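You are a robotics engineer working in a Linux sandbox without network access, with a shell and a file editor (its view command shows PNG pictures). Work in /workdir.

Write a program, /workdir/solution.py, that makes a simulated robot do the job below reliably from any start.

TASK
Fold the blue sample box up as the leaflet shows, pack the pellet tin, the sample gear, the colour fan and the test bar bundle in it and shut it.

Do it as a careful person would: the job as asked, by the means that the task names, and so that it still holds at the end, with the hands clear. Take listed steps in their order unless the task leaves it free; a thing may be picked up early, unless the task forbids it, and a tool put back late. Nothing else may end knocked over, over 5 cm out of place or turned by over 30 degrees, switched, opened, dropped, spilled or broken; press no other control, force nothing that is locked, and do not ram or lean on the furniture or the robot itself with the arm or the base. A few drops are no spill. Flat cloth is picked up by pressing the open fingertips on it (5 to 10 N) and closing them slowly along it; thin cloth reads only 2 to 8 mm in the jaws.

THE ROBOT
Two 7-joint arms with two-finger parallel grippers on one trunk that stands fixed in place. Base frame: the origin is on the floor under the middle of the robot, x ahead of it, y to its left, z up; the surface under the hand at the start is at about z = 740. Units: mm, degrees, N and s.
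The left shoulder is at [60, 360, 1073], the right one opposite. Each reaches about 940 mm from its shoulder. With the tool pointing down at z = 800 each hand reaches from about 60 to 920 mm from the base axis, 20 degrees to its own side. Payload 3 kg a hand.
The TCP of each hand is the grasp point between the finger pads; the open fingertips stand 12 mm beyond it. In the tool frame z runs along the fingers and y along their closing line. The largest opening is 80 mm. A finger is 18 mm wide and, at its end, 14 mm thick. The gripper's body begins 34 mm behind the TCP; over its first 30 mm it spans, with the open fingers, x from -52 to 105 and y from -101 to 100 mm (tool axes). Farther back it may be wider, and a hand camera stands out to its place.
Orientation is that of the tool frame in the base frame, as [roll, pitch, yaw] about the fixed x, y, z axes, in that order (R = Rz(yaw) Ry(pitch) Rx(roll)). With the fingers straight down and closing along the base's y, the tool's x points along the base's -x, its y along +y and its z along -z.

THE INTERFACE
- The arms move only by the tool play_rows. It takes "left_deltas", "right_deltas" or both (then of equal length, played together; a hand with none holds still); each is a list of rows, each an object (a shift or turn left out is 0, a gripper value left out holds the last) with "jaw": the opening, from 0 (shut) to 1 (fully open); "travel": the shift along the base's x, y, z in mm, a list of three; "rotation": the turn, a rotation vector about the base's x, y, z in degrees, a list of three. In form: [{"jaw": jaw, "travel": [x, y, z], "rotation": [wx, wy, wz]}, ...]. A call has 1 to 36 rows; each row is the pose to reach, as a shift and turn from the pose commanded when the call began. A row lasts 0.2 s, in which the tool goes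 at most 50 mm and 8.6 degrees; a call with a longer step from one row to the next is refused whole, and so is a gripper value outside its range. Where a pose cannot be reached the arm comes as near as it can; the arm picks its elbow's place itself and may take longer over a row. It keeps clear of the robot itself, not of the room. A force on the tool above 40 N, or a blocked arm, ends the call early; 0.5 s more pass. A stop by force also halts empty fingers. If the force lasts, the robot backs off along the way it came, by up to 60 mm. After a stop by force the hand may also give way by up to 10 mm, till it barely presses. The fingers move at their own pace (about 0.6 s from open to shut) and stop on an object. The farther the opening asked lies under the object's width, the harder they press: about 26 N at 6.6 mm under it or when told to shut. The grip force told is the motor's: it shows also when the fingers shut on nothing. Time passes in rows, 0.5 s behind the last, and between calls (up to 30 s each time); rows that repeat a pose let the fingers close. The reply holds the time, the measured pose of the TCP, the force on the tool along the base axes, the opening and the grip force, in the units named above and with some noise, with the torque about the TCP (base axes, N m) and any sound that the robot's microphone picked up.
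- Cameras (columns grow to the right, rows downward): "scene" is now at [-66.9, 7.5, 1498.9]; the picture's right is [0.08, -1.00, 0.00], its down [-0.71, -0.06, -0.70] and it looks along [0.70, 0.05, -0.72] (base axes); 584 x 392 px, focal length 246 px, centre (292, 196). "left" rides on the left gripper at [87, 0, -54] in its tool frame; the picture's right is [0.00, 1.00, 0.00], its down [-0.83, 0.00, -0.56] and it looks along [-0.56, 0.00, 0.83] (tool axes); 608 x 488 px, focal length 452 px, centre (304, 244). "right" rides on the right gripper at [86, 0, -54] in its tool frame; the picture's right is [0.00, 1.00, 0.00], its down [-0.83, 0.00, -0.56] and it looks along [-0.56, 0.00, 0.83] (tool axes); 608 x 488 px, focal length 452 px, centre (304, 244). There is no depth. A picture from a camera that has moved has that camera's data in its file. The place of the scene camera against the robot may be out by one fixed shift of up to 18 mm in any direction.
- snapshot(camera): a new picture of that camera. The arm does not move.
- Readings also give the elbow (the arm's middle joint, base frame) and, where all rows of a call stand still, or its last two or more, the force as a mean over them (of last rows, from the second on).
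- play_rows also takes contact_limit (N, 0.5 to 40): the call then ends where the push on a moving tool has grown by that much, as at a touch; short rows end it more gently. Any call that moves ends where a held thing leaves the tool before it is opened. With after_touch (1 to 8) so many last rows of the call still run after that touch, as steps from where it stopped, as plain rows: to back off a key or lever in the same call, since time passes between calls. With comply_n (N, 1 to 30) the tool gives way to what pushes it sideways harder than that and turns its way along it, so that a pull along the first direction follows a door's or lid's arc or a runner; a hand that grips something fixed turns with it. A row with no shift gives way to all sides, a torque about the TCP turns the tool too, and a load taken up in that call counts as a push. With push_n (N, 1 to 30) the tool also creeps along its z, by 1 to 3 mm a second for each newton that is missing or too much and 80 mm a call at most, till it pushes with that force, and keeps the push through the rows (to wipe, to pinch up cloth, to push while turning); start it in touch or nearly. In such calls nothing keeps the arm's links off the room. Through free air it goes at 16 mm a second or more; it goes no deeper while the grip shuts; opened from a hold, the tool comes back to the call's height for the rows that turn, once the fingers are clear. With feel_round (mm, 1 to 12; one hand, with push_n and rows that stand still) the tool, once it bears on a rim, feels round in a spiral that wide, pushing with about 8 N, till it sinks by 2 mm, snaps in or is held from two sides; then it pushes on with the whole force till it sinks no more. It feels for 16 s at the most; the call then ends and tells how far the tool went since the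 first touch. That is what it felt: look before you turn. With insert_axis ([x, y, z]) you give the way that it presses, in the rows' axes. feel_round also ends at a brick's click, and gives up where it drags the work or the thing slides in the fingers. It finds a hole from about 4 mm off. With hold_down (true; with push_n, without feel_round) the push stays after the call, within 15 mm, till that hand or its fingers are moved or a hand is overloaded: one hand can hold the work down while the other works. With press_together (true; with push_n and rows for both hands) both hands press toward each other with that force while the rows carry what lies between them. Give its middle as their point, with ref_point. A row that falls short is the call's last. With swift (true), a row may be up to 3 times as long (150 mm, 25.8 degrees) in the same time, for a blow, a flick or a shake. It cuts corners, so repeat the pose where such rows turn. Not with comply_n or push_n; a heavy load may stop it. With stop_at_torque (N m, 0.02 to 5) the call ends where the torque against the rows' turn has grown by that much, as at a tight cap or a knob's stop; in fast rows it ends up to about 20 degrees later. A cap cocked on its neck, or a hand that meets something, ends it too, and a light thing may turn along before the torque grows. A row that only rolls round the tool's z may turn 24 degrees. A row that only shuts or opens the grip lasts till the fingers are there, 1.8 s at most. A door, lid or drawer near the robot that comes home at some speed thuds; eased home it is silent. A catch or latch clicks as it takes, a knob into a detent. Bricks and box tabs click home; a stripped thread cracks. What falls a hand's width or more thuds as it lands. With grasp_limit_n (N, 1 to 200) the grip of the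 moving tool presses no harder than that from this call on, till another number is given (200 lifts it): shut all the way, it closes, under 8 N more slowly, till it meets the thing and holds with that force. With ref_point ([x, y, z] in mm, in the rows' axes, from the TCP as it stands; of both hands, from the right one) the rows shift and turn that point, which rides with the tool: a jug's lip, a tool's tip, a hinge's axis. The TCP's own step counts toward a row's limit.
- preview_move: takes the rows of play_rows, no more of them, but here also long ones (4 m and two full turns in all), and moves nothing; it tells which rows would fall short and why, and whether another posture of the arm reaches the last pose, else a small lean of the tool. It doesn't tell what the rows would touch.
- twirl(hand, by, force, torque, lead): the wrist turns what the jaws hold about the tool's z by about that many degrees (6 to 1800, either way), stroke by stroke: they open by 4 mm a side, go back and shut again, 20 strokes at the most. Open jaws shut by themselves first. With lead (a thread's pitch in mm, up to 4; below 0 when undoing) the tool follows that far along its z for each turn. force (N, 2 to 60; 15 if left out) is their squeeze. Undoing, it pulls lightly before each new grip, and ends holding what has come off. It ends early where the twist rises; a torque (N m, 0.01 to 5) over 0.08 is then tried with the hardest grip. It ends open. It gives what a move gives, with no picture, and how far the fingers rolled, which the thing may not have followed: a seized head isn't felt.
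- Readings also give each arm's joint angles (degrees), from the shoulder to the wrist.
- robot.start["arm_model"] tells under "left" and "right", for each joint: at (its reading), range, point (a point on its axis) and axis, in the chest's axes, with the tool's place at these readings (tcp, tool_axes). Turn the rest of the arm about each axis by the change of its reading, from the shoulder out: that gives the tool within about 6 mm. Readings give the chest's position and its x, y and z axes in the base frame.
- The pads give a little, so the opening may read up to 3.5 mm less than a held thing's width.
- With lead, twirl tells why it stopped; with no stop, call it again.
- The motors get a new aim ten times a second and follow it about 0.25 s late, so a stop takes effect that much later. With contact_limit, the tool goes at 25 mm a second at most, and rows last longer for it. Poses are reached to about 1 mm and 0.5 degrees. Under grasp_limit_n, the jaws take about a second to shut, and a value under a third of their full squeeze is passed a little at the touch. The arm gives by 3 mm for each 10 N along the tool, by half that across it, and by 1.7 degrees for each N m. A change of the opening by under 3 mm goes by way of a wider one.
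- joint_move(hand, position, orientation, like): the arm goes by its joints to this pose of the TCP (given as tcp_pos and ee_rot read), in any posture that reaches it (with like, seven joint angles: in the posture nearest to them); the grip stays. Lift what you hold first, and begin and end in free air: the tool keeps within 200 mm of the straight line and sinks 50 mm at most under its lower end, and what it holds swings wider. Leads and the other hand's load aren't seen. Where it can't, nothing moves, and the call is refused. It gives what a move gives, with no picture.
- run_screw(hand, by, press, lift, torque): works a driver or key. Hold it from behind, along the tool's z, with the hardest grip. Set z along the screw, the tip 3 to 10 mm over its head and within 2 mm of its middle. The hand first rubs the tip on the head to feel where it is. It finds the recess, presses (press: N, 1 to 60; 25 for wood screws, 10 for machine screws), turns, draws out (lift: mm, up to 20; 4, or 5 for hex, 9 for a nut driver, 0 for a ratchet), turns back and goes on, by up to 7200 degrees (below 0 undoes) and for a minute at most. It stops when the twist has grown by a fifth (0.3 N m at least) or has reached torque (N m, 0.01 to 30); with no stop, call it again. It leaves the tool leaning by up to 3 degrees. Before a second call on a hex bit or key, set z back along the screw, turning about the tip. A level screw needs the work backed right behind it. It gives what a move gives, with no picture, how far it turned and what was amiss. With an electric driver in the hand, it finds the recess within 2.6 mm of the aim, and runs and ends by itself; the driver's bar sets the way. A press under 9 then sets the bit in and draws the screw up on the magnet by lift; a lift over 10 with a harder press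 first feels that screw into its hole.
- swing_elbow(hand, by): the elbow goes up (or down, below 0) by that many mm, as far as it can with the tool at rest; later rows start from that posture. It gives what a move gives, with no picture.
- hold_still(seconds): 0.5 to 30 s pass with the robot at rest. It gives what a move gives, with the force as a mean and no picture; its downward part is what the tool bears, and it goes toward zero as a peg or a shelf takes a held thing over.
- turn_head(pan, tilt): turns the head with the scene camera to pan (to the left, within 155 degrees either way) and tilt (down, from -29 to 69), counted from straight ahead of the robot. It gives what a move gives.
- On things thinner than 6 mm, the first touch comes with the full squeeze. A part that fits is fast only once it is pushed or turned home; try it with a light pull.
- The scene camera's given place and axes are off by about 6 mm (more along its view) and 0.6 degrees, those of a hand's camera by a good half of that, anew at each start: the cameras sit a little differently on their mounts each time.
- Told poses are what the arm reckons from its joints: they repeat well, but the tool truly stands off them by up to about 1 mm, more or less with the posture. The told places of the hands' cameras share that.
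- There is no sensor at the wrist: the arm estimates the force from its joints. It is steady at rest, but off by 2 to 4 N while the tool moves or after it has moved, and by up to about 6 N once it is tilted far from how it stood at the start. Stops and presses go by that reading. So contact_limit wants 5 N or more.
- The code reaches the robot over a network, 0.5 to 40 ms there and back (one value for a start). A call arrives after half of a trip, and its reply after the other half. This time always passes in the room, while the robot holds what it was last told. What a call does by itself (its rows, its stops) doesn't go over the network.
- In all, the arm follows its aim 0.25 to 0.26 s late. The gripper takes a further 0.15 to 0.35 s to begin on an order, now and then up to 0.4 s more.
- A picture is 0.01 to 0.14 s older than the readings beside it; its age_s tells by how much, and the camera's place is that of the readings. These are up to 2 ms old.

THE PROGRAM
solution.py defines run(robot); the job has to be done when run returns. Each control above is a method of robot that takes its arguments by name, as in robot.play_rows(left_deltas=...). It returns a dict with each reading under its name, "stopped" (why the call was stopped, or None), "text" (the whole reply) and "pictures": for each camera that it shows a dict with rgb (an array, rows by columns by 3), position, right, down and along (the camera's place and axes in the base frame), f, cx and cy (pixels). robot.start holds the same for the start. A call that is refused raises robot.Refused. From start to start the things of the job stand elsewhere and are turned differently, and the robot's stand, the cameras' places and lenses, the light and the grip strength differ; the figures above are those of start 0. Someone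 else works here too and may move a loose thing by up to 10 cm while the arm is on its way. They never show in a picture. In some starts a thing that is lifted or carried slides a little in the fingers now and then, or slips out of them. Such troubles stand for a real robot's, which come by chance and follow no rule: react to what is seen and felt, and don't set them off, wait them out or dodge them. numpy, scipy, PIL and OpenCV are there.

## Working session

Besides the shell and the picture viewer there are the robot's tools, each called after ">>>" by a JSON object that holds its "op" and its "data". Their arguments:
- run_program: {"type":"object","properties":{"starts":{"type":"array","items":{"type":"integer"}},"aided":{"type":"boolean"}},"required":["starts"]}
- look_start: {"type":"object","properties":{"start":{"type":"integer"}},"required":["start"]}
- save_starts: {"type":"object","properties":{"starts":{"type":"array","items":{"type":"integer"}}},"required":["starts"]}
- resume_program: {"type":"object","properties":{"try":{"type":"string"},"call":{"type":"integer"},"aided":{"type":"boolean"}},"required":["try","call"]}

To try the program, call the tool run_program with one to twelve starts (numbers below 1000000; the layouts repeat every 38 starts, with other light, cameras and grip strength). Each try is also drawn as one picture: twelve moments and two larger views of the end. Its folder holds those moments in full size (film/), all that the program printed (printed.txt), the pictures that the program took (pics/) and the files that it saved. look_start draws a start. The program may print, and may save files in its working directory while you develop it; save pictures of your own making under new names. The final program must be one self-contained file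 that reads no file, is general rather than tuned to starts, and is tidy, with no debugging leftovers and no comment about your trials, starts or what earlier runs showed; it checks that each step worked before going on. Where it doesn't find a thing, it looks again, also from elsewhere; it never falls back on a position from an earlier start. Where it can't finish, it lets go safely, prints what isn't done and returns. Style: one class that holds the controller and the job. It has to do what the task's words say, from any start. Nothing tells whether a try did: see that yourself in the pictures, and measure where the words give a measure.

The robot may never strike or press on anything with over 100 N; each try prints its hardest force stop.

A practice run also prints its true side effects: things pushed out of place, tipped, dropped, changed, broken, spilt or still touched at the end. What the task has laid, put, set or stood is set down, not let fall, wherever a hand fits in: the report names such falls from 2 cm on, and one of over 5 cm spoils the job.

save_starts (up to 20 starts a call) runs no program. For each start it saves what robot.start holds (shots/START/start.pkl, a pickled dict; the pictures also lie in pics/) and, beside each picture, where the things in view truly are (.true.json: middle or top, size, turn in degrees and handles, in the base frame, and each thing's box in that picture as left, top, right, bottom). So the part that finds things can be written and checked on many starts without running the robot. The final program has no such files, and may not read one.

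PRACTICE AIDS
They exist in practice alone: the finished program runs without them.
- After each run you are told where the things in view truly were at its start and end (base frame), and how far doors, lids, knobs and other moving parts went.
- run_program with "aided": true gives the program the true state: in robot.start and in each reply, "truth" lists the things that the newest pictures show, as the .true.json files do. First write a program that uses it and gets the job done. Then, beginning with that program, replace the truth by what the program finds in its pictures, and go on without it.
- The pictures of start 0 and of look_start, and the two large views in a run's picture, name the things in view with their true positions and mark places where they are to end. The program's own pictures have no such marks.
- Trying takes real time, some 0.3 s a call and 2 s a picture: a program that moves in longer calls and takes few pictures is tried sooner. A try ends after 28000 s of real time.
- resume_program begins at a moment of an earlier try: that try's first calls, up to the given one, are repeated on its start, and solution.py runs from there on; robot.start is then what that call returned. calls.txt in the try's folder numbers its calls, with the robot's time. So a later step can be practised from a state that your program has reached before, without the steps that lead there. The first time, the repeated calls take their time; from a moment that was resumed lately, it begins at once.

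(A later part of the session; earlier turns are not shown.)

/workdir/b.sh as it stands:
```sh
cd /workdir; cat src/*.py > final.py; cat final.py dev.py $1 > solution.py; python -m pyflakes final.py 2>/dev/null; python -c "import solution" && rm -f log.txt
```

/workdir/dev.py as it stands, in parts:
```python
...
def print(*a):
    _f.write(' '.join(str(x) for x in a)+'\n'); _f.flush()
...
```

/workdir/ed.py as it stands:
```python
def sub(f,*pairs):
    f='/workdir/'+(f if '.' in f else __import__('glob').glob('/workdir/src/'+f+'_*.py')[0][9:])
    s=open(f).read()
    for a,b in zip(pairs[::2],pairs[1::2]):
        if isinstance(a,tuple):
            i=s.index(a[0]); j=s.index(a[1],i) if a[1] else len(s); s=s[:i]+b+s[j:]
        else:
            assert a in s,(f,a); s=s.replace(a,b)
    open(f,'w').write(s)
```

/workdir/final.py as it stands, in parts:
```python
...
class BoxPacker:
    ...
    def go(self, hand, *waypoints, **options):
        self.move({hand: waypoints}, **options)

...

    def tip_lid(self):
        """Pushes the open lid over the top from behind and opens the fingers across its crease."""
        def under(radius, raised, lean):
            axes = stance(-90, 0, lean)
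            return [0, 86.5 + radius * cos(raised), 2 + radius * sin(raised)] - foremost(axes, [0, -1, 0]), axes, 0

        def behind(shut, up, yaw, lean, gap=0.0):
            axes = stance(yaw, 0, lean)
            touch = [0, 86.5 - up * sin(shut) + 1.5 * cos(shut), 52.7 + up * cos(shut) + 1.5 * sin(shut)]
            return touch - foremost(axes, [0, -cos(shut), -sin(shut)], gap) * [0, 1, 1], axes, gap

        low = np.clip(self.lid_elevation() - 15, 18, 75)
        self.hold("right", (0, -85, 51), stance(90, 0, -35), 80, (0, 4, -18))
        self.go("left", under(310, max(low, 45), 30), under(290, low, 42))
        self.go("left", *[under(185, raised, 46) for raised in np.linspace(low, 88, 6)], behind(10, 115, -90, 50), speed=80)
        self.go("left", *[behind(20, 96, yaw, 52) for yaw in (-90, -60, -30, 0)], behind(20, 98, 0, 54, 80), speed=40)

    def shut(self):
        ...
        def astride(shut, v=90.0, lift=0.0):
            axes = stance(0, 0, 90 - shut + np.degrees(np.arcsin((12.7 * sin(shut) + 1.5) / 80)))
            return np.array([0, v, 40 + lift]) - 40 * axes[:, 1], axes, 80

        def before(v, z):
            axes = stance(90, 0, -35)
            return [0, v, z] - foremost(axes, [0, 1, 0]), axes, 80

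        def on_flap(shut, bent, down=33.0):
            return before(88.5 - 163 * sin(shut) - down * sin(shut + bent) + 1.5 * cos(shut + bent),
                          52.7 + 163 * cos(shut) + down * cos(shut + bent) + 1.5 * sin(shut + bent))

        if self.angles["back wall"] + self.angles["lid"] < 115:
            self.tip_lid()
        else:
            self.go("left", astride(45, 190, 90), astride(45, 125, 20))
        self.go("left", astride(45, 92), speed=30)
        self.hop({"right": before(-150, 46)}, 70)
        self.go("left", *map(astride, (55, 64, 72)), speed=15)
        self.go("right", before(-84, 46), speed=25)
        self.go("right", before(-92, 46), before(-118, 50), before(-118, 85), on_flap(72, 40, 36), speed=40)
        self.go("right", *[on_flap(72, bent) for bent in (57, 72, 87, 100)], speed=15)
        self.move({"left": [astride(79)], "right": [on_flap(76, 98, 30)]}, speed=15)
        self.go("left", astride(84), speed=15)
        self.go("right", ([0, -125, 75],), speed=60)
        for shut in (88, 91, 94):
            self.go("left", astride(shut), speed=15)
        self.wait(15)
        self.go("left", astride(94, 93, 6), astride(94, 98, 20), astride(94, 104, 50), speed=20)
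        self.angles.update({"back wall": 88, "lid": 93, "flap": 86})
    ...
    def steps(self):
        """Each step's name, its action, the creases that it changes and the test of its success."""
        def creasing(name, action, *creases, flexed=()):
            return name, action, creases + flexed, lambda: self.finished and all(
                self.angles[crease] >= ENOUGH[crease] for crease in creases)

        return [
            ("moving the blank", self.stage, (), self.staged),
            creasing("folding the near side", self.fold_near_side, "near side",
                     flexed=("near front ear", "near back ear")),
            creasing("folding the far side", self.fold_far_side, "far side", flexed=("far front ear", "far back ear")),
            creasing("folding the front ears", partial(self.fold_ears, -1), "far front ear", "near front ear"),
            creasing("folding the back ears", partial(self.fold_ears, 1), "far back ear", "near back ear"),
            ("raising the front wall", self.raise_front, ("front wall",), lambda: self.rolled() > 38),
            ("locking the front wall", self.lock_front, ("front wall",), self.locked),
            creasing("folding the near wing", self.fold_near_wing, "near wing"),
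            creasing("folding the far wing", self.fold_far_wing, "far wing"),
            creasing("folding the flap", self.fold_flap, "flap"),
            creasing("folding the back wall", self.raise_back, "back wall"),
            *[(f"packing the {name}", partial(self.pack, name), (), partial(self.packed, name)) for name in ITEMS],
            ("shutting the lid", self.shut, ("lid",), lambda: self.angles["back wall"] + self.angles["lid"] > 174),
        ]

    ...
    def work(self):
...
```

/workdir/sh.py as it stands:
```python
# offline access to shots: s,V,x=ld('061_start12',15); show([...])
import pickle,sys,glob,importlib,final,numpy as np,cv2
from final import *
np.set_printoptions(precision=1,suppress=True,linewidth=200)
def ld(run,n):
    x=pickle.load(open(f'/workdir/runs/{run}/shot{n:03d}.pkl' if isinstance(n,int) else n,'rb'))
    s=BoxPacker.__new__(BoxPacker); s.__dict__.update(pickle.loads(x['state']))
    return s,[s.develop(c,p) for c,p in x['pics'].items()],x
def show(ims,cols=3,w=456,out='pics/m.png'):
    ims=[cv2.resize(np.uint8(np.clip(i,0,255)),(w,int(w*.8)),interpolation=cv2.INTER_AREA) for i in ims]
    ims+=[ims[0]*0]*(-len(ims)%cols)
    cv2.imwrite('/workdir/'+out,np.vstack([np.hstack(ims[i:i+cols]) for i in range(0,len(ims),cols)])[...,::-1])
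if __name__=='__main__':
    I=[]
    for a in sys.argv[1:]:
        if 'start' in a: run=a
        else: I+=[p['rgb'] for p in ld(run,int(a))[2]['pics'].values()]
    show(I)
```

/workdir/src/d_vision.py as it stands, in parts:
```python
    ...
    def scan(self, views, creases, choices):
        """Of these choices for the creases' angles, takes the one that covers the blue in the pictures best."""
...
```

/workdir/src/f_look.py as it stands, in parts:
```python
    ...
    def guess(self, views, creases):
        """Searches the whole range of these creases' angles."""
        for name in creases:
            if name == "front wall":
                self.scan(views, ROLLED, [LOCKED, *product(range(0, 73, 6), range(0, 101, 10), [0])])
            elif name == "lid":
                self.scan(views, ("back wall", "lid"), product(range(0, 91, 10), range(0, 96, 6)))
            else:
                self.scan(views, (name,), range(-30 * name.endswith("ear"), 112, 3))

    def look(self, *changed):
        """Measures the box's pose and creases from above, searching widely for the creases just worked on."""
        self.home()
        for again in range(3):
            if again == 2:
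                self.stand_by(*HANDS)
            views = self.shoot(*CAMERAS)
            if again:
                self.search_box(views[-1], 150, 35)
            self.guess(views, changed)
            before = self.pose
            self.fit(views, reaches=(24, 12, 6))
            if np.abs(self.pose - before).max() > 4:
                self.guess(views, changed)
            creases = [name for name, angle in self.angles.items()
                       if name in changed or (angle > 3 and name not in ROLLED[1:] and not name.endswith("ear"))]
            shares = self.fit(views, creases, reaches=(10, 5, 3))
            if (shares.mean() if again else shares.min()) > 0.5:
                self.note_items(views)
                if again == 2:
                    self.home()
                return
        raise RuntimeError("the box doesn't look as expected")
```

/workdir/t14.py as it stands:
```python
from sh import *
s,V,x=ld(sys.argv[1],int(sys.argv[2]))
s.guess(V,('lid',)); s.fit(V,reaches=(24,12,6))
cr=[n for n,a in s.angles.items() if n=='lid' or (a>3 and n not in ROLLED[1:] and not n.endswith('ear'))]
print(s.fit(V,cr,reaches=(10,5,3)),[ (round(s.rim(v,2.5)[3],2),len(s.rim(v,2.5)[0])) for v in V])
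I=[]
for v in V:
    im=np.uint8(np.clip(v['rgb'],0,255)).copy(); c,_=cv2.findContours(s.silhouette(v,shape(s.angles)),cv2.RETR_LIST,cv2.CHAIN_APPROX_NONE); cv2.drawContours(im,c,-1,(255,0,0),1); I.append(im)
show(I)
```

```bash
cd /workdir && tail -n +13 runs/072_start39/log.txt | sed 's/NS=.*IW=[0-9/]*//' | grep -v joint_move | cut -c1-170
```

```text
    388 812s l[-0.8,289.8,230.4]F[1,1,2]g80 r[0.6,-150.5,229.9]F[-0,1,-3]g80 box 0.2,-29.0,0.2 LID=16
LOOK 395 814s lid 547.0,-11.4,3.3 box 0.3,-0.5,-0.1 q0.23  BW=44/91 LID=14/16 FL=59/59 NW=101/96 FWi=101/96
    396 819s r[-0.1,-85.2,61.0]F[2,1,0]g80 box 0.4,-0.5,-0.1 BW=43
    397 821s r[-0.3,-85.4,55.1]F[4,0,13]g80 box 0.4,-0.5,-0.1
    398 822s r[-0.3,-85.3,55.0]F[2,-1,21]g80 box 0.3,-0.5,-0.1
    399 824s l[0.0,314.5,184.1]F[-1,-0,4]g0 box 0.3,-0.5,-0.1
    400 828s l[0.1,74.1,159.4]F[-1,1,5]g0 box 0.3,-0.5,-0.1 BW=78 LID=27
    401 833s l[0.2,86.3,102.1]F[-1,-1,6]g80 box 0.3,-0.5,-0.0 BW=85
    402 835s l[0.2,68.5,72.6]F[-1,2,6]g80 box 0.4,-0.5,-0.1 BW=91 LID=40
    403 836s r[-0.4,-86.1,54.7]F[1,0,0]g80 box 0.4,-0.5,-0.1
    404 837s r[0.1,-156.8,40.8]F[2,1,0]g80 box 0.3,-1.7,-0.2
    405 839s l[0.7,55.1,59.7]F[-0,3,4]g80 box 0.2,-8.7,-0.3 LID=67
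Interrupted: test B
    406 845s l[0.4,289.6,230.1]F[0,1,1]g80 r[0.1,-150.0,230.3]F[0,-0,-2]g80 box -0.3,-33.6,0.4 LID=30
LOOK 414 848s lid 548.1,-43.9,3.8 box 0.4,-1.2,-0.0 q0.35  BW=48/91 LID=27/30 FL=56/59 NW=100/96 FWi=101/96
    415 854s r[-0.2,-84.7,60.7]F[2,0,1]g80 box 0.4,-1.1,-0.0 BW=46
    416 855s r[-0.1,-85.7,54.9]F[1,2,14]g80 box 0.4,-1.1,-0.0
    417 856s r[-0.1,-85.6,54.8]F[2,1,22]g80 box 0.4,-1.1,-0.0
    418 858s l[-0.2,264.5,230.3]F[-1,-0,4]g0 box 0.4,-1.1,-0.0
    419 863s l[-0.3,73.6,160.0]F[-1,2,5]g0 box 0.4,-1.1,-0.1 BW=66 LID=43
    420 868s l[-0.3,86.6,101.2]F[-1,-1,5]g80 box 0.4,-1.1,-0.0 BW=74
    421 870s l[-0.5,67.7,71.8]F[-1,1,5]g80 box 0.4,-1.1,-0.1 BW=83 LID=51
    422 871s r[-0.3,-86.5,54.6]F[1,1,0]g80 box 0.4,-1.1,-0.1
    423 872s r[0.7,-157.1,40.9]F[1,1,0]g80 box 0.4,-1.1,-0.1
    424 874s l[-0.2,54.3,58.9]F[0,2,3]g80 box -0.8,-4.2,-0.1 BW=91 LID=69
    425 878s r[0.4,-92.2,41.4]F[1,-2,0]g80 box -0.4,2.9,-0.0 LID=71
    426 881s r[-0.5,-107.2,86.6]F[1,-0,-1]g80 box -0.6,2.0,-0.2
    427 884s r[-0.3,-80.2,66.1]F[2,-2,0]g80 box -0.5,2.0,-0.1 FL=98
Interrupted: test C
    428 890s l[-0.3,290.1,229.9]F[1,0,1]g80 r[0.1,-150.0,230.7]F[-0,1,-1]g80 box -0.1,10.1,-0.2 BW=49 LID=41 FL=60
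LOOK 436 893s lid 547.2,-33.2,3.6 box 0.2,-0.7,-0.1 q0.30  BW=50/49 LID=40/41 FL=57/60 NW=100/96 FWi=100/96
    437 899s r[0.2,-85.3,61.0]F[1,1,0]g80 box 0.2,-0.7,-0.1 NBE=89 FBE=90
    438 900s r[0.1,-85.2,55.2]F[3,2,13]g80 box 0.2,-0.7,-0.1
    439 901s r[0.1,-85.2,55.1]F[1,0,22]g80 box 0.2,-0.7,-0.1
    440 903s l[-0.3,215.5,259.7]F[1,0,4]g0 box 0.2,-0.7,-0.1
    441 907s l[-0.4,73.0,159.8]F[-0,2,4]g0 box 0.1,-0.7,-0.0 BW=60 LID=50
    442 912s l[-0.1,86.7,101.5]F[-1,-1,4]g80 box 0.2,-0.7,-0.1 BW=67
  > 443 stopped in row 6 (left hand): the force on the tool passed its limit at 48 N (the readings are from after the stop); the commanded pose is now the measured one
    443 913s l[1.6,75.5,88.2]F[-0,2,6]g80 box 0.4,-0.8,0.1 NBE=94 FBE=93 BW=71 LID=56
Interrupted: stopped in row 6 (left hand): the force on the tool passed its limit at 48 N (the readings are from after the stop); the commanded pose is now the measured o
    444 919s l[-0.4,289.2,229.9]F[1,1,2]g80 r[0.2,-150.1,229.3]F[-0,1,-2]g80 box 0.4,-0.7,0.0 BW=50 LID=41
LOOK 451 920s lid 547.3,-33.0,3.6 box 0.3,-0.9,0.1 q0.30  BW=51/50 LID=39/41 FL=55/60 NW=100/95 FWi=99/95
    452 926s r[0.3,-84.8,60.9]F[1,2,-1]g80 box 0.3,-0.9,0.1
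    453 928s r[-0.8,-85.6,54.7]F[1,3,13]g80 box 0.3,-0.9,0.1
    454 929s r[-0.8,-85.5,54.5]F[1,1,21]g80 box 0.3,-0.9,0.1
    455 930s l[0.1,211.6,261.8]F[-1,0,4]g0 box 0.3,-0.9,0.1
    456 934s l[0.2,74.3,159.3]F[-1,0,4]g0 box 0.4,-0.9,0.0 BW=60 LID=50
    457 939s l[0.1,86.8,101.9]F[-0,-1,5]g80 box 0.3,-0.9,0.1 BW=67
  > 458 stopped in row 6 (left hand): the force on the tool passed its limit at 45 N (the readings are from after the stop); the commanded pose is now the measured one
    458 941s l[1.5,76.9,87.5]F[-1,1,6]g80 box 0.4,-0.9,-0.0 BW=71 LID=56
Interrupted: stopped in row 6 (left hand): the force on the tool passed its limit at 45 N (the readings are from after the stop); the commanded pose is now the measured o
    459 946s l[0.0,289.7,229.9]F[-0,3,1]g80 r[0.4,-150.2,229.5]F[1,0,-2]g80 box 0.4,-0.9,-0.0 BW=50 LID=41
LOOK 466 948s lid 547.5,-32.9,3.6 box 0.2,-0.9,-0.0 q0.30  BW=51/50 LID=39/41 FL=55/60 NW=99/94 FWi=99/95
Stopped: shutting the lid didn't work. Not done: shutting the lid.
    467 955s l[-133.4,401.9,477.9]F[2,-1,1]g80 r[-178.3,-316.9,478.3]F[1,0,-1]g80 box 0.4,-1.1,-0.1
```

```bash
cd /workdir && python - <<'E'
from ed import sub
sub('h',
"""            self.go("left", astride(45, 190, 90), astride(45, 125, 20))
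""","""            self.go("left", astride(45, 190, 90))
        if self.angles["lid"] > 20:
            self.go("left", astride(45, 124), speed=50)
""")
E
cat > x4.py <<'E'

class D4(Dev):
    _k=0; _in=False
    def shut(s):
        s._k+=1; s._in=False; s._c=0
        try: return super().shut()
        finally: s._in=False
    def move(s,ways,*a,**k):
        if s._k and 'left' in ways and len(ways['left'])==3 and k.get('speed')==15: s._in=True
        if s._in and ways:
            s._c+=1
            if s._k==1 and s._c==5: raise RuntimeError('test C')
            if s._k==2 and s._c==3: ways={'right':ways['right'][:2]}
            if s._k==2 and s._c==4: return
            if s._k==2 and s._c==5: ways={'left':ways['left']}
        return super().move(ways,*a,**k)
def run(robot):
    try: D4(robot).work()
    except Exception: print(traceback.format_exc()[-900:])
E
./b.sh x4.py
```

```text
(no output)
```

>>> {"op": "resume_program", "data": {"try": "070_start39", "call": 378, "aided": true}}

```text
start 39: the program ran to its end; ended at 1005 s after 111 calls; force stops 3, the hardest at 44 N; side effects: none; picture: runs/073_start39/film.png
truly, at the start (base frame, mm): blue sample box middle [583.0, -43.0, 741.0], turned -9.0 degrees; pellet tin middle [528.0, -331.0, 749.0], turned 38.0 degrees; blue sample box inside top [584.0, -42.0, 743.0], turned -9.0 degrees; sample gear middle [747.0, -253.0, 748.0], turned -10.0 degrees; colour fan middle [467.0, 320.0, 748.0], turned 173.0 degrees; test bar bundle middle [750.0, 389.0, 748.0], turned 115.0 degrees; blue sample box inner wall middle [555.0, -211.0, 741.0], turned to -0.0 degrees (shut 90.0, open 0.0); blue sample box wall top middle [560.0, -182.0, 741.0], turned to -0.0 degrees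 (shut 90.0, open 0.0); blue sample box front wall middle [565.0, -154.0, 741.0], turned to -0.0 degrees (shut 90.0, open 0.0); blue sample box left front ear middle [449.0, -135.0, 741.0], turned to -0.0 degrees (shut 90.0, open 0.0); blue sample box right front ear middle [680.0, -173.0, 741.0], turned to -0.0 degrees (shut 90.0, open 0.0); blue sample box left lid wing middle [515.0, 194.0, 741.0], turned to 0.0 degrees (shut 90.0, open 0.0); blue sample box lid middle [619.0, 173.0, 741.0], turned to 0.0 degrees (shut 90.0, open 0.0); blue sample box left back ear middle [486.0, 86.0, 741.0], turned to 0.0 degrees (shut 90.0, open 0.0); blue sample box left side middle [468.0, -24.0, 741.0], turned to 0.0 degrees (shut 90.0, open 0.0); blue sample box back wall middle [602.0, 68.0, 741.0], turned to -0.0 degrees (shut 90.0, open 0.0)
truly, at the end (base frame, mm): blue sample box middle [544.0, -80.0, 741.0], turned 1.0 degrees; pellet tin middle [507.0, -56.0, 752.0], turned 99.0 degrees; blue sample box inside top [544.0, -78.0, 743.0], turned 1.0 degrees; sample gear middle [507.0, -106.0, 751.0], turned 48.0 degrees; colour fan middle [575.0, -105.0, 751.0], turned -178.0 degrees; test bar bundle middle [573.0, -50.0, 751.0], turned 180.0 degrees
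truly, parts that move: blue sample box inner wall turns from 90 (shut) to 0 (open) degrees: -0 at the start, -0 to 93.1 on the way, 93.1 at the end; blue sample box wall top turns from 90 (shut) to 0 (open) degrees: -0 at the start, -0 to 88.7 on the way, 86.1 at the end; blue sample box front wall turns from 90 (shut) to 0 (open) degrees: -0 at the start, -0 to 90.5 on the way, 89.5 at the end; blue sample box left front ear turns from 90 (shut) to 0 (open) degrees: -0 at the start, -0 to 90.1 on the way, 89.6 at the end; blue sample box right front ear turns from 90 (shut) to 0 (open) degrees: -0 at the start, -0 to 90.1 on the way, 89.6 at the end; blue sample box left lid wing turns from 90 (shut) to 0 (open) degrees: 0 at the start, 0 to 95.9 on the way, 92.8 at the end; blue sample box lid turns from 90 (shut) to 0 (open) degrees: 0 at the start, -0.5 to 88 on the way, 54.8 at the end; blue sample box left back ear turns from 90 (shut) to 0 (open) degrees: 0 at the start, 0 to 139.1 on the way, 96 at the end
```

```bash
cd /workdir && awk '/test C/,0' runs/073_start39/log.txt | sed 's/NS=.*IW=[0-9/]*//' | grep -v joint_move | cut -c1-170
```

```text
Interrupted: test C
    393 826s l[-0.9,290.0,230.4]F[0,1,2]g80 r[0.5,-149.9,230.9]F[-0,1,-3]g80 box 1.4,4.9,-0.5 LID=40 FL=60
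LOOK 401 828s lid 546.7,22.9,2.6 box -0.0,-0.9,0.0 q0.28  BW=50/49 LID=38/40 FL=56/60 NW=100/96 FWi=101/96
    402 834s r[0.0,-85.2,60.6]F[1,1,-0]g80 box -0.0,-0.9,0.0 NBE=90 BW=49
    403 836s r[-0.1,-85.7,54.8]F[4,1,12]g80 box -0.0,-0.9,0.0
    404 837s r[-0.1,-85.7,54.6]F[2,1,20]g80 box -0.1,-0.9,0.0
    405 839s l[0.5,220.0,257.5]F[-1,0,3]g0 box -0.0,-0.9,0.0
    406 843s l[-0.6,73.5,159.3]F[0,0,5]g0 box -0.0,-0.9,-0.0 BW=60 LID=50
    407 848s l[-0.1,86.1,102.0]F[-1,-2,4]g80 box 0.0,-0.8,-0.0 BW=68
    408 849s l[-0.5,100.1,72.1]F[-0,-1,5]g80 box 0.1,-0.8,-0.1 LID=53
    409 851s l[0.1,68.0,72.2]F[-1,2,5]g80 box 0.2,-0.8,-0.1 BW=83 LID=52
    410 852s r[-0.0,-86.3,54.8]F[2,1,1]g80 box 0.2,-0.8,-0.1
    411 853s r[-0.6,-157.8,41.0]F[2,2,0]g80 box -0.3,-2.8,-0.1 BW=81 LID=53
    412 855s l[0.3,54.5,59.0]F[-1,0,4]g80 box -0.3,-2.8,-0.2 BW=90 LID=70
    413 858s r[0.7,-91.7,41.1]F[1,-4,-1]g80 box -0.1,3.2,-0.2
    414 860s r[0.5,-124.0,45.0]F[1,1,0]g80 box -0.1,2.1,-0.2
    415 861s l[-0.1,52.9,54.8]F[0,2,4]g80 box -0.6,1.2,0.0 LID=78
    416 862s l[0.3,51.4,52.3]F[0,1,5]g80 box -0.7,1.0,-0.0 LID=83
    417 864s r[0.4,-125.0,75.1]F[1,2,0]g80 box -0.7,1.0,-0.0
    418 864s l[0.8,50.5,51.0]F[0,2,8]g80 box -0.6,0.0,0.1 LID=85 FL=44
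    419 865s l[1.0,50.6,51.4]F[-1,4,10]g80 box -0.6,0.0,0.1 FL=35
    420 866s l[1.3,50.4,51.5]F[-4,5,16]g80 box -0.1,-0.8,-0.2 NBE=92 LID=88 FL=18
    held -2,3,14 2,2,-1 NBE=92 FBE=92 FW=90 WT=88 IW=92 BW=91 LID=88 FL=8 NW=96 FWi=96
    422 885s l[-0.2,64.1,94.5]F[-0,1,0]g80 box -0.5,0.0,-0.1 NBE=89 FBE=90 BW=84 LID=67 FL=25
    held -1,0,1 2,0,-1 NBE=89 FBE=90 FW=89 WT=88 IW=92 BW=84 LID=67 FL=25 NW=96 FWi=96
    424 895s l[0.2,289.7,230.6]F[0,1,1]g80 r[-0.0,-149.2,229.7]F[-0,1,-2]g80 box -0.3,0.0,-0.1 BW=52 LID=54
LOOK 432 899s lid 545.8,23.8,2.6 box 0.5,-0.9,-0.1 q0.31  BW=54/52 LID=52/54 FL=86/25 NW=100/96 FWi=100/96
    433 905s r[-0.4,-85.9,61.5]F[2,1,0]g80 box 0.5,-0.9,-0.0
    434 907s r[0.5,-84.6,55.8]F[3,1,15]g80 box 0.5,-0.9,-0.0
    435 908s r[0.5,-84.7,55.7]F[1,2,20]g80 box 0.5,-0.9,-0.0
    436 910s l[-0.2,168.6,276.1]F[1,0,3]g0 box 0.5,-0.9,-0.0
    437 913s l[-0.0,74.0,159.4]F[-0,2,5]g0 box 0.4,-0.9,0.0 BW=54 LID=58
    438 918s l[-0.4,87.1,101.4]F[-0,-1,4]g80 box 0.5,-0.9,-0.0 NBE=94 FBE=93 BW=60 LID=61
    439 919s l[0.7,101.2,73.9]F[0,1,12]g80 box 0.5,-0.9,-0.0
    440 921s l[2.8,78.0,75.8]F[-1,19,14]g79 box 2.1,-5.8,-0.6 NBE=131 FBE=132 BW=70 LID=58
    441 922s r[1.8,-90.2,56.5]F[2,-1,3]g80 box 1.7,-8.8,-0.1 NBE=139 FBE=96 BW=75 LID=55 NW=93
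    442 924s r[0.5,-156.8,41.7]F[1,2,-0]g80 box 1.0,-11.9,-0.1 FBE=93 WT=87 IW=92
  > 443 stopped in row 8 (left hand): the force on the tool passed its limit at 43 N (the readings are from after the stop); the commanded pose is now the measured one
    443 926s l[3.8,57.6,78.2]F[-1,-1,5]g80 box -1.6,-38.7,-0.5 NBE=127
Interrupted: stopped in row 8 (left hand): the force on the tool passed its limit at 43 N (the readings are from after the stop); the commanded pose is now the measured o
    444 931s l[1.0,291.4,229.2]F[-0,2,1]g80 r[-0.3,-148.6,230.6]F[-0,1,-2]g80 box -2.0,-39.9,-0.4
    453 942s l[-251.4,311.9,477.9]F[1,0,1]g80 r[-86.4,-389.5,478.2]F[-1,2,-1]g80 box -12.9,-17.7,15.2
    457 949s l[-0.6,289.7,230.0]F[1,1,1]g80 r[-0.6,-150.7,230.0]F[0,2,-2]g80 box -20.2,-0.7,-0.1 NBE=94 BW=53
LOOK 457 949s lid 565.7,-14.7,2.3 box -20.2,-0.7,-0.1 q0.28  BW=52/53 LID=69/55 FL=86/26 NW=99/93 FWi=99/95
    458 953s l[0.6,165.9,162.0]F[-0,0,5]g80 box -20.2,-0.7,-0.1
    459 956s l[1.0,100.7,73.6]F[-1,2,10]g80 box -20.3,-5.7,-0.6 BW=56 LID=64
    460 957s l[0.5,67.8,72.0]F[1,2,6]g80 box -22.7,-39.4,-2.0 NBE=96
    461 960s r[0.4,-157.5,40.9]F[0,-2,0]g80 box -23.2,-40.3,-2.3 NBE=94
  > 462 stopped in row 8 (left hand): the force on the tool passed its limit at 40 N (the readings are from after the stop); the commanded pose is now the measured one
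    462 962s l[5.0,58.4,76.6]F[-1,-0,5]g80 box -24.4,-64.2,-1.5 NBE=98 BW=61 LID=61
Interrupted: stopped in row 8 (left hand): the force on the tool passed its limit at 40 N (the readings are from after the stop); the commanded pose is now the measured o
    463 968s l[-0.4,290.4,228.5]F[0,1,-0]g80 r[-0.8,-149.1,230.3]F[-0,0,-2]g80 box -24.8,-62.3,-1.2 NBE=94 BW=53 LID=55
LOOK 470 969s lid 544.9,-77.1,1.1 box -1.6,-0.8,0.1 q0.23  BW=88/53 LID=5/55 FL=85/26 NW=102/93 FWi=104/95
    471 975s r[-0.3,-85.0,60.0]F[0,1,-1]g80 box -1.5,-0.8,0.1
    472 976s r[0.6,-85.5,55.0]F[3,1,12]g80 box -1.5,-0.8,0.1
    473 977s r[0.6,-85.4,55.0]F[1,0,22]g80 box -1.5,-0.8,0.1
    474 980s l[-0.6,167.3,275.9]F[-0,1,4]g0 box -1.6,-0.8,0.1
    475 984s l[0.1,73.6,159.4]F[-2,-1,4]g0 box -1.5,-0.8,0.0 LID=58
    476 989s l[0.0,86.3,101.4]F[-1,-1,6]g80 box -1.3,-0.8,-0.1 BW=59 LID=62
  > 477 stopped in row 5 (left hand): the force on the tool passed its limit at 44 N (the readings are from after the stop); the commanded pose is now the measured one
    477 991s l[2.8,80.6,98.5]F[-0,0,5]g80 box -1.2,-2.8,-0.2 NBE=96 FBE=95
Interrupted: stopped in row 5 (left hand): the force on the tool passed its limit at 44 N (the readings are from after the stop); the commanded pose is now the measured o
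    478 996s l[-0.6,289.9,229.7]F[1,-0,1]g80 r[0.0,-148.9,228.8]F[-0,1,-2]g80 box -1.3,-2.7,-0.1 BW=53 LID=55
LOOK 485 998s lid 543.5,-78.8,1.0 box 0.1,-1.0,-0.1 q0.26  BW=63/53 LID=41/55 FL=85/26 NW=97/93 FWi=101/95
Stopped: shutting the lid didn't work. Not done: shutting the lid.
    486 1005s l[-145.4,442.2,478.2]F[-1,0,1]g80 r[-158.6,-277.4,478.3]F[0,2,-1]g80 box 0.5,-1.2,-0.0
```

```bash
cd /workdir && python - <<'E'
from ed import sub
sub('h',
"""            self.go("left", astride(45, 124), speed=50)
""","""            self.go("left", astride(45, 145), astride(45, 135, -11), astride(45, 96, -9), speed=30)
""",
"""before(-118, 50), before(-118, 85), on_flap(72, 40, 36), speed=40)
        self.go("right", *[on_flap(72, bent) for bent in (57, 72, 87, 100)], speed=15)""",
"""before(-118, 50), before(-118, 112 - 0.65 * loose),
                on_flap(72, loose, 36), speed=40)
        self.go("right", *[on_flap(72, bent) for bent in np.linspace(loose, 100, 5)[1:]], speed=15)""",
"""        if self.angles["back wall"] + self.angles["lid"] < 115:
""","""        loose = min(40, self.angles["flap"] - 15)
        if self.angles["back wall"] + self.angles["lid"] < 115:
""")
sub('i','self.shut, ("lid",), lambda: self.angles["back wall"] + self.angles["lid"] > 174),',
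'self.shut, ("lid",), self.is_shut),')
sub('h','''    def tip_lid(self):''','''    def is_shut(self):
        return self.angles["back wall"] + self.angles["lid"] > 174

    def tip_lid(self):''')
sub('f',"""product(range(0, 91, 10), range(0, 96, 6)))
""","""product(range(30, 91, 5), range(0, 96, 6)))
                self.scan(views, ("flap",), range(10, 91, 5))
""",
"""                       if name in changed or (angle > 3""","""                       if name in changed or (angle > 3""")
E
./b.sh x4.py; for n in 428 448 467 482; do ls runs/073_start39/shot${n:0:2}*; done | tr '\n' ' '; for n in 429 432 447 466 481; do python t14.py 073_start39 $n 2>&1 | tail -1; done
```

```text
runs/073_start39/shot429.pkl runs/073_start39/shot449.pkl runs/073_start39/shot467.pkl runs/073_start39/shot482.pkl runs/073_start39/shot485.pkl [0.3 1. ] [(np.float64(0.31), 18), (np.float64(0.96), 116), (np.float64(0.86), 51)]
[0.3 1. ] [(np.float64(0.3), 17), (np.float64(0.96), 117), (np.float64(0.94), 57)]
FileNotFoundError: [Errno 2] No such file or directory: '/workdir/runs/073_start39/shot447.pkl'
FileNotFoundError: [Errno 2] No such file or directory: '/workdir/runs/073_start39/shot466.pkl'
FileNotFoundError: [Errno 2] No such file or directory: '/workdir/runs/073_start39/shot481.pkl'
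```

>>> {"op": "resume_program", "data": {"try": "070_start39", "call": 378, "aided": true}}

```text
start 39: the program ran to its end; ended at 985 s after 87 calls; force stops 0; side effects: none; picture: runs/074_start39/film.png
truly, at the start (base frame, mm): blue sample box middle [583.0, -43.0, 741.0], turned -9.0 degrees; pellet tin middle [528.0, -331.0, 749.0], turned 38.0 degrees; blue sample box inside top [584.0, -42.0, 743.0], turned -9.0 degrees; sample gear middle [747.0, -253.0, 748.0], turned -10.0 degrees; colour fan middle [467.0, 320.0, 748.0], turned 173.0 degrees; test bar bundle middle [750.0, 389.0, 748.0], turned 115.0 degrees; blue sample box inner wall middle [555.0, -211.0, 741.0], turned to -0.0 degrees (shut 90.0, open 0.0); blue sample box wall top middle [560.0, -182.0, 741.0], turned to -0.0 degrees (shut 90.0, open 0.0); blue sample box front wall middle [565.0, -154.0, 741.0], turned to -0.0 degrees (shut 90.0, open 0.0); blue sample box left front ear middle [449.0, -135.0, 741.0], turned to -0.0 degrees (shut 90.0, open 0.0); blue sample box right front ear middle [680.0, -173.0, 741.0], turned to -0.0 degrees (shut 90.0, open 0.0); blue sample box left lid wing middle [515.0, 194.0, 741.0], turned to 0.0 degrees (shut 90.0, open 0.0); blue sample box lid middle [619.0, 173.0, 741.0], turned to 0.0 degrees (shut 90.0, open 0.0); blue sample box left back ear middle [486.0, 86.0, 741.0], turned to 0.0 degrees (shut 90.0, open 0.0); blue sample box left side middle [468.0, -24.0, 741.0], turned to 0.0 degrees (shut 90.0, open 0.0); blue sample box back wall middle [602.0, 68.0, 741.0], turned to -0.0 degrees (shut 90.0, open 0.0)
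truly, at the end (base frame, mm): blue sample box middle [549.0, 27.0, 741.0], turned 2.0 degrees
truly, parts that move: blue sample box inner wall turns from 90 (shut) to 0 (open) degrees: -0 at the start, -0 to 92.2 on the way, 92.2 at the end; blue sample box wall top turns from 90 (shut) to 0 (open) degrees: -0 at the start, -0 to 88.7 on the way, 87.1 at the end; blue sample box front wall turns from 90 (shut) to 0 (open) degrees: -0 at the start, -0 to 90.5 on the way, 89.5 at the end; blue sample box left front ear turns from 90 (shut) to 0 (open) degrees: -0 at the start, -0 to 90.1 on the way, 89.6 at the end; blue sample box right front ear turns from 90 (shut) to 0 (open) degrees: -0 at the start, -0 to 90 on the way, 89.6 at the end; blue sample box left lid wing turns from 90 (shut) to 0 (open) degrees: 0 at the start, 0 to 96.8 on the way, 94.6 at the end; blue sample box lid turns from 90 (shut) to 0 (open) degrees: 0 at the start, -0.5 to 94.6 on the way, 94.6 at the end; blue sample box left back ear turns from 90 (shut) to 0 (open) degrees: 0 at the start, 0 to 109.4 on the way, 89.5 at the end
```

```bash
cd /workdir && awk '/^LOOK 4[23]/,0' runs/074_start39/log.txt | sed 's/NS=.*IW=[0-9/]*//' | grep -v joint_move | cut -c1-170
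```

```text
LOOK 432 901s lid 544.6,28.2,2.7 box 0.4,-1.0,0.0 q0.28  BW=53/52 LID=52/54 FL=26/26 NW=100/96 FWi=100/96
    433 907s r[-0.1,-84.7,61.0]F[1,1,-1]g80 box 0.4,-1.1,0.0
    434 909s r[0.1,-86.1,54.9]F[3,2,11]g80 box 0.4,-1.1,0.0
    435 910s r[0.1,-86.0,54.7]F[1,0,22]g80 box 0.4,-1.1,0.0
    436 912s l[-0.8,167.5,276.9]F[-1,-0,4]g0 box 0.4,-1.1,0.0
    437 915s l[-0.5,73.1,159.9]F[-1,1,4]g0 box 0.4,-1.0,-0.0 BW=54 LID=58
    438 920s l[-0.9,85.4,101.9]F[-2,-1,4]g80 box 0.6,-1.1,-0.1 NBE=94 FBE=93 BW=60 LID=61
    439 924s l[-0.7,71.2,62.9]F[-0,1,4]g80 box 1.3,-1.3,-0.6 NBE=109 BW=81 LID=58
    440 925s l[-0.4,68.3,71.8]F[1,2,1]g80 box 1.3,-1.3,-0.6 NBE=94
    441 926s r[0.5,-87.2,54.8]F[-0,0,0]g80 box 1.1,-2.1,-0.5
    442 928s r[0.5,-157.2,41.3]F[0,1,0]g80 box 1.7,-6.4,-0.3 NS=91 FBE=91 BW=77
    443 930s l[0.0,54.2,58.6]F[-1,2,4]g80 box 3.5,-14.5,-0.3 NBE=91 BW=85 LID=73
    444 933s r[-0.1,-92.1,40.3]F[1,-4,0]g80 box 4.1,2.7,-0.4 BW=90 LID=71 FL=34
    445 937s r[0.5,-108.9,103.6]F[2,0,-1]g80 box 3.9,1.6,-0.3 WT=87 IW=92
    446 942s r[0.1,-80.3,65.5]F[2,-4,0]g80 box 3.9,-0.3,-0.4 FBE=90 BW=86 LID=77 FL=96
    447 943s l[-0.0,53.4,55.9]F[1,3,5]g80 r[0.7,-81.7,57.7]F[1,-3,0]g80 box 4.1,-0.3,-0.3 NBE=90 LID=81
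    448 944s l[0.2,52.2,52.5]F[2,4,5]g80 box 4.2,0.5,-0.4 LID=86 FL=91
    449 945s r[-0.4,-124.9,74.2]F[2,1,-1]g80 box 4.0,-1.3,-0.3
    450 946s l[0.2,51.2,48.6]F[1,-0,4]g80 box 4.0,-1.3,-0.3 BW=87 LID=90 FL=89
    451 946s l[-0.3,50.0,46.8]F[-0,1,4]g80 box 4.0,-1.3,-0.3 LID=93 FL=87
    452 947s l[-0.4,50.1,46.3]F[-2,2,9]g79 box 4.0,-1.3,-0.3 LID=95 FL=85
    held -1,2,8 1,0,0 NBE=90 FBE=90 FW=90 WT=87 IW=92 BW=88 LID=95 FL=85 NW=95 FWi=95
    454 966s l[-0.1,64.2,94.1]F[-0,1,0]g80 box 4.0,-1.4,-0.3
    held -1,1,0 1,0,-1 NBE=90 FBE=90 FW=90 WT=87 IW=92 BW=88 LID=95 FL=85 NW=95 FWi=95
    456 977s l[-0.2,289.6,229.9]F[-0,0,1]g80 r[0.4,-149.9,229.7]F[1,0,-3]g80 box 4.0,-1.4,-0.3
LOOK 461 980s lid 548.7,27.2,2.3 box -0.1,-0.2,0.1 q0.98  BW=87/88 LID=92/95 FL=85/85 NW=113/95 FWi=112/95
The box is folded, packed and shut.
    462 985s l[-145.0,338.4,478.1]F[-0,1,3]g80 r[-174.9,-380.7,478.4]F[-0,2,-2]g80 box 0.3,-0.2,-0.3
```

```bash
cd /workdir && ./b.sh
```

```text
(no output)
```

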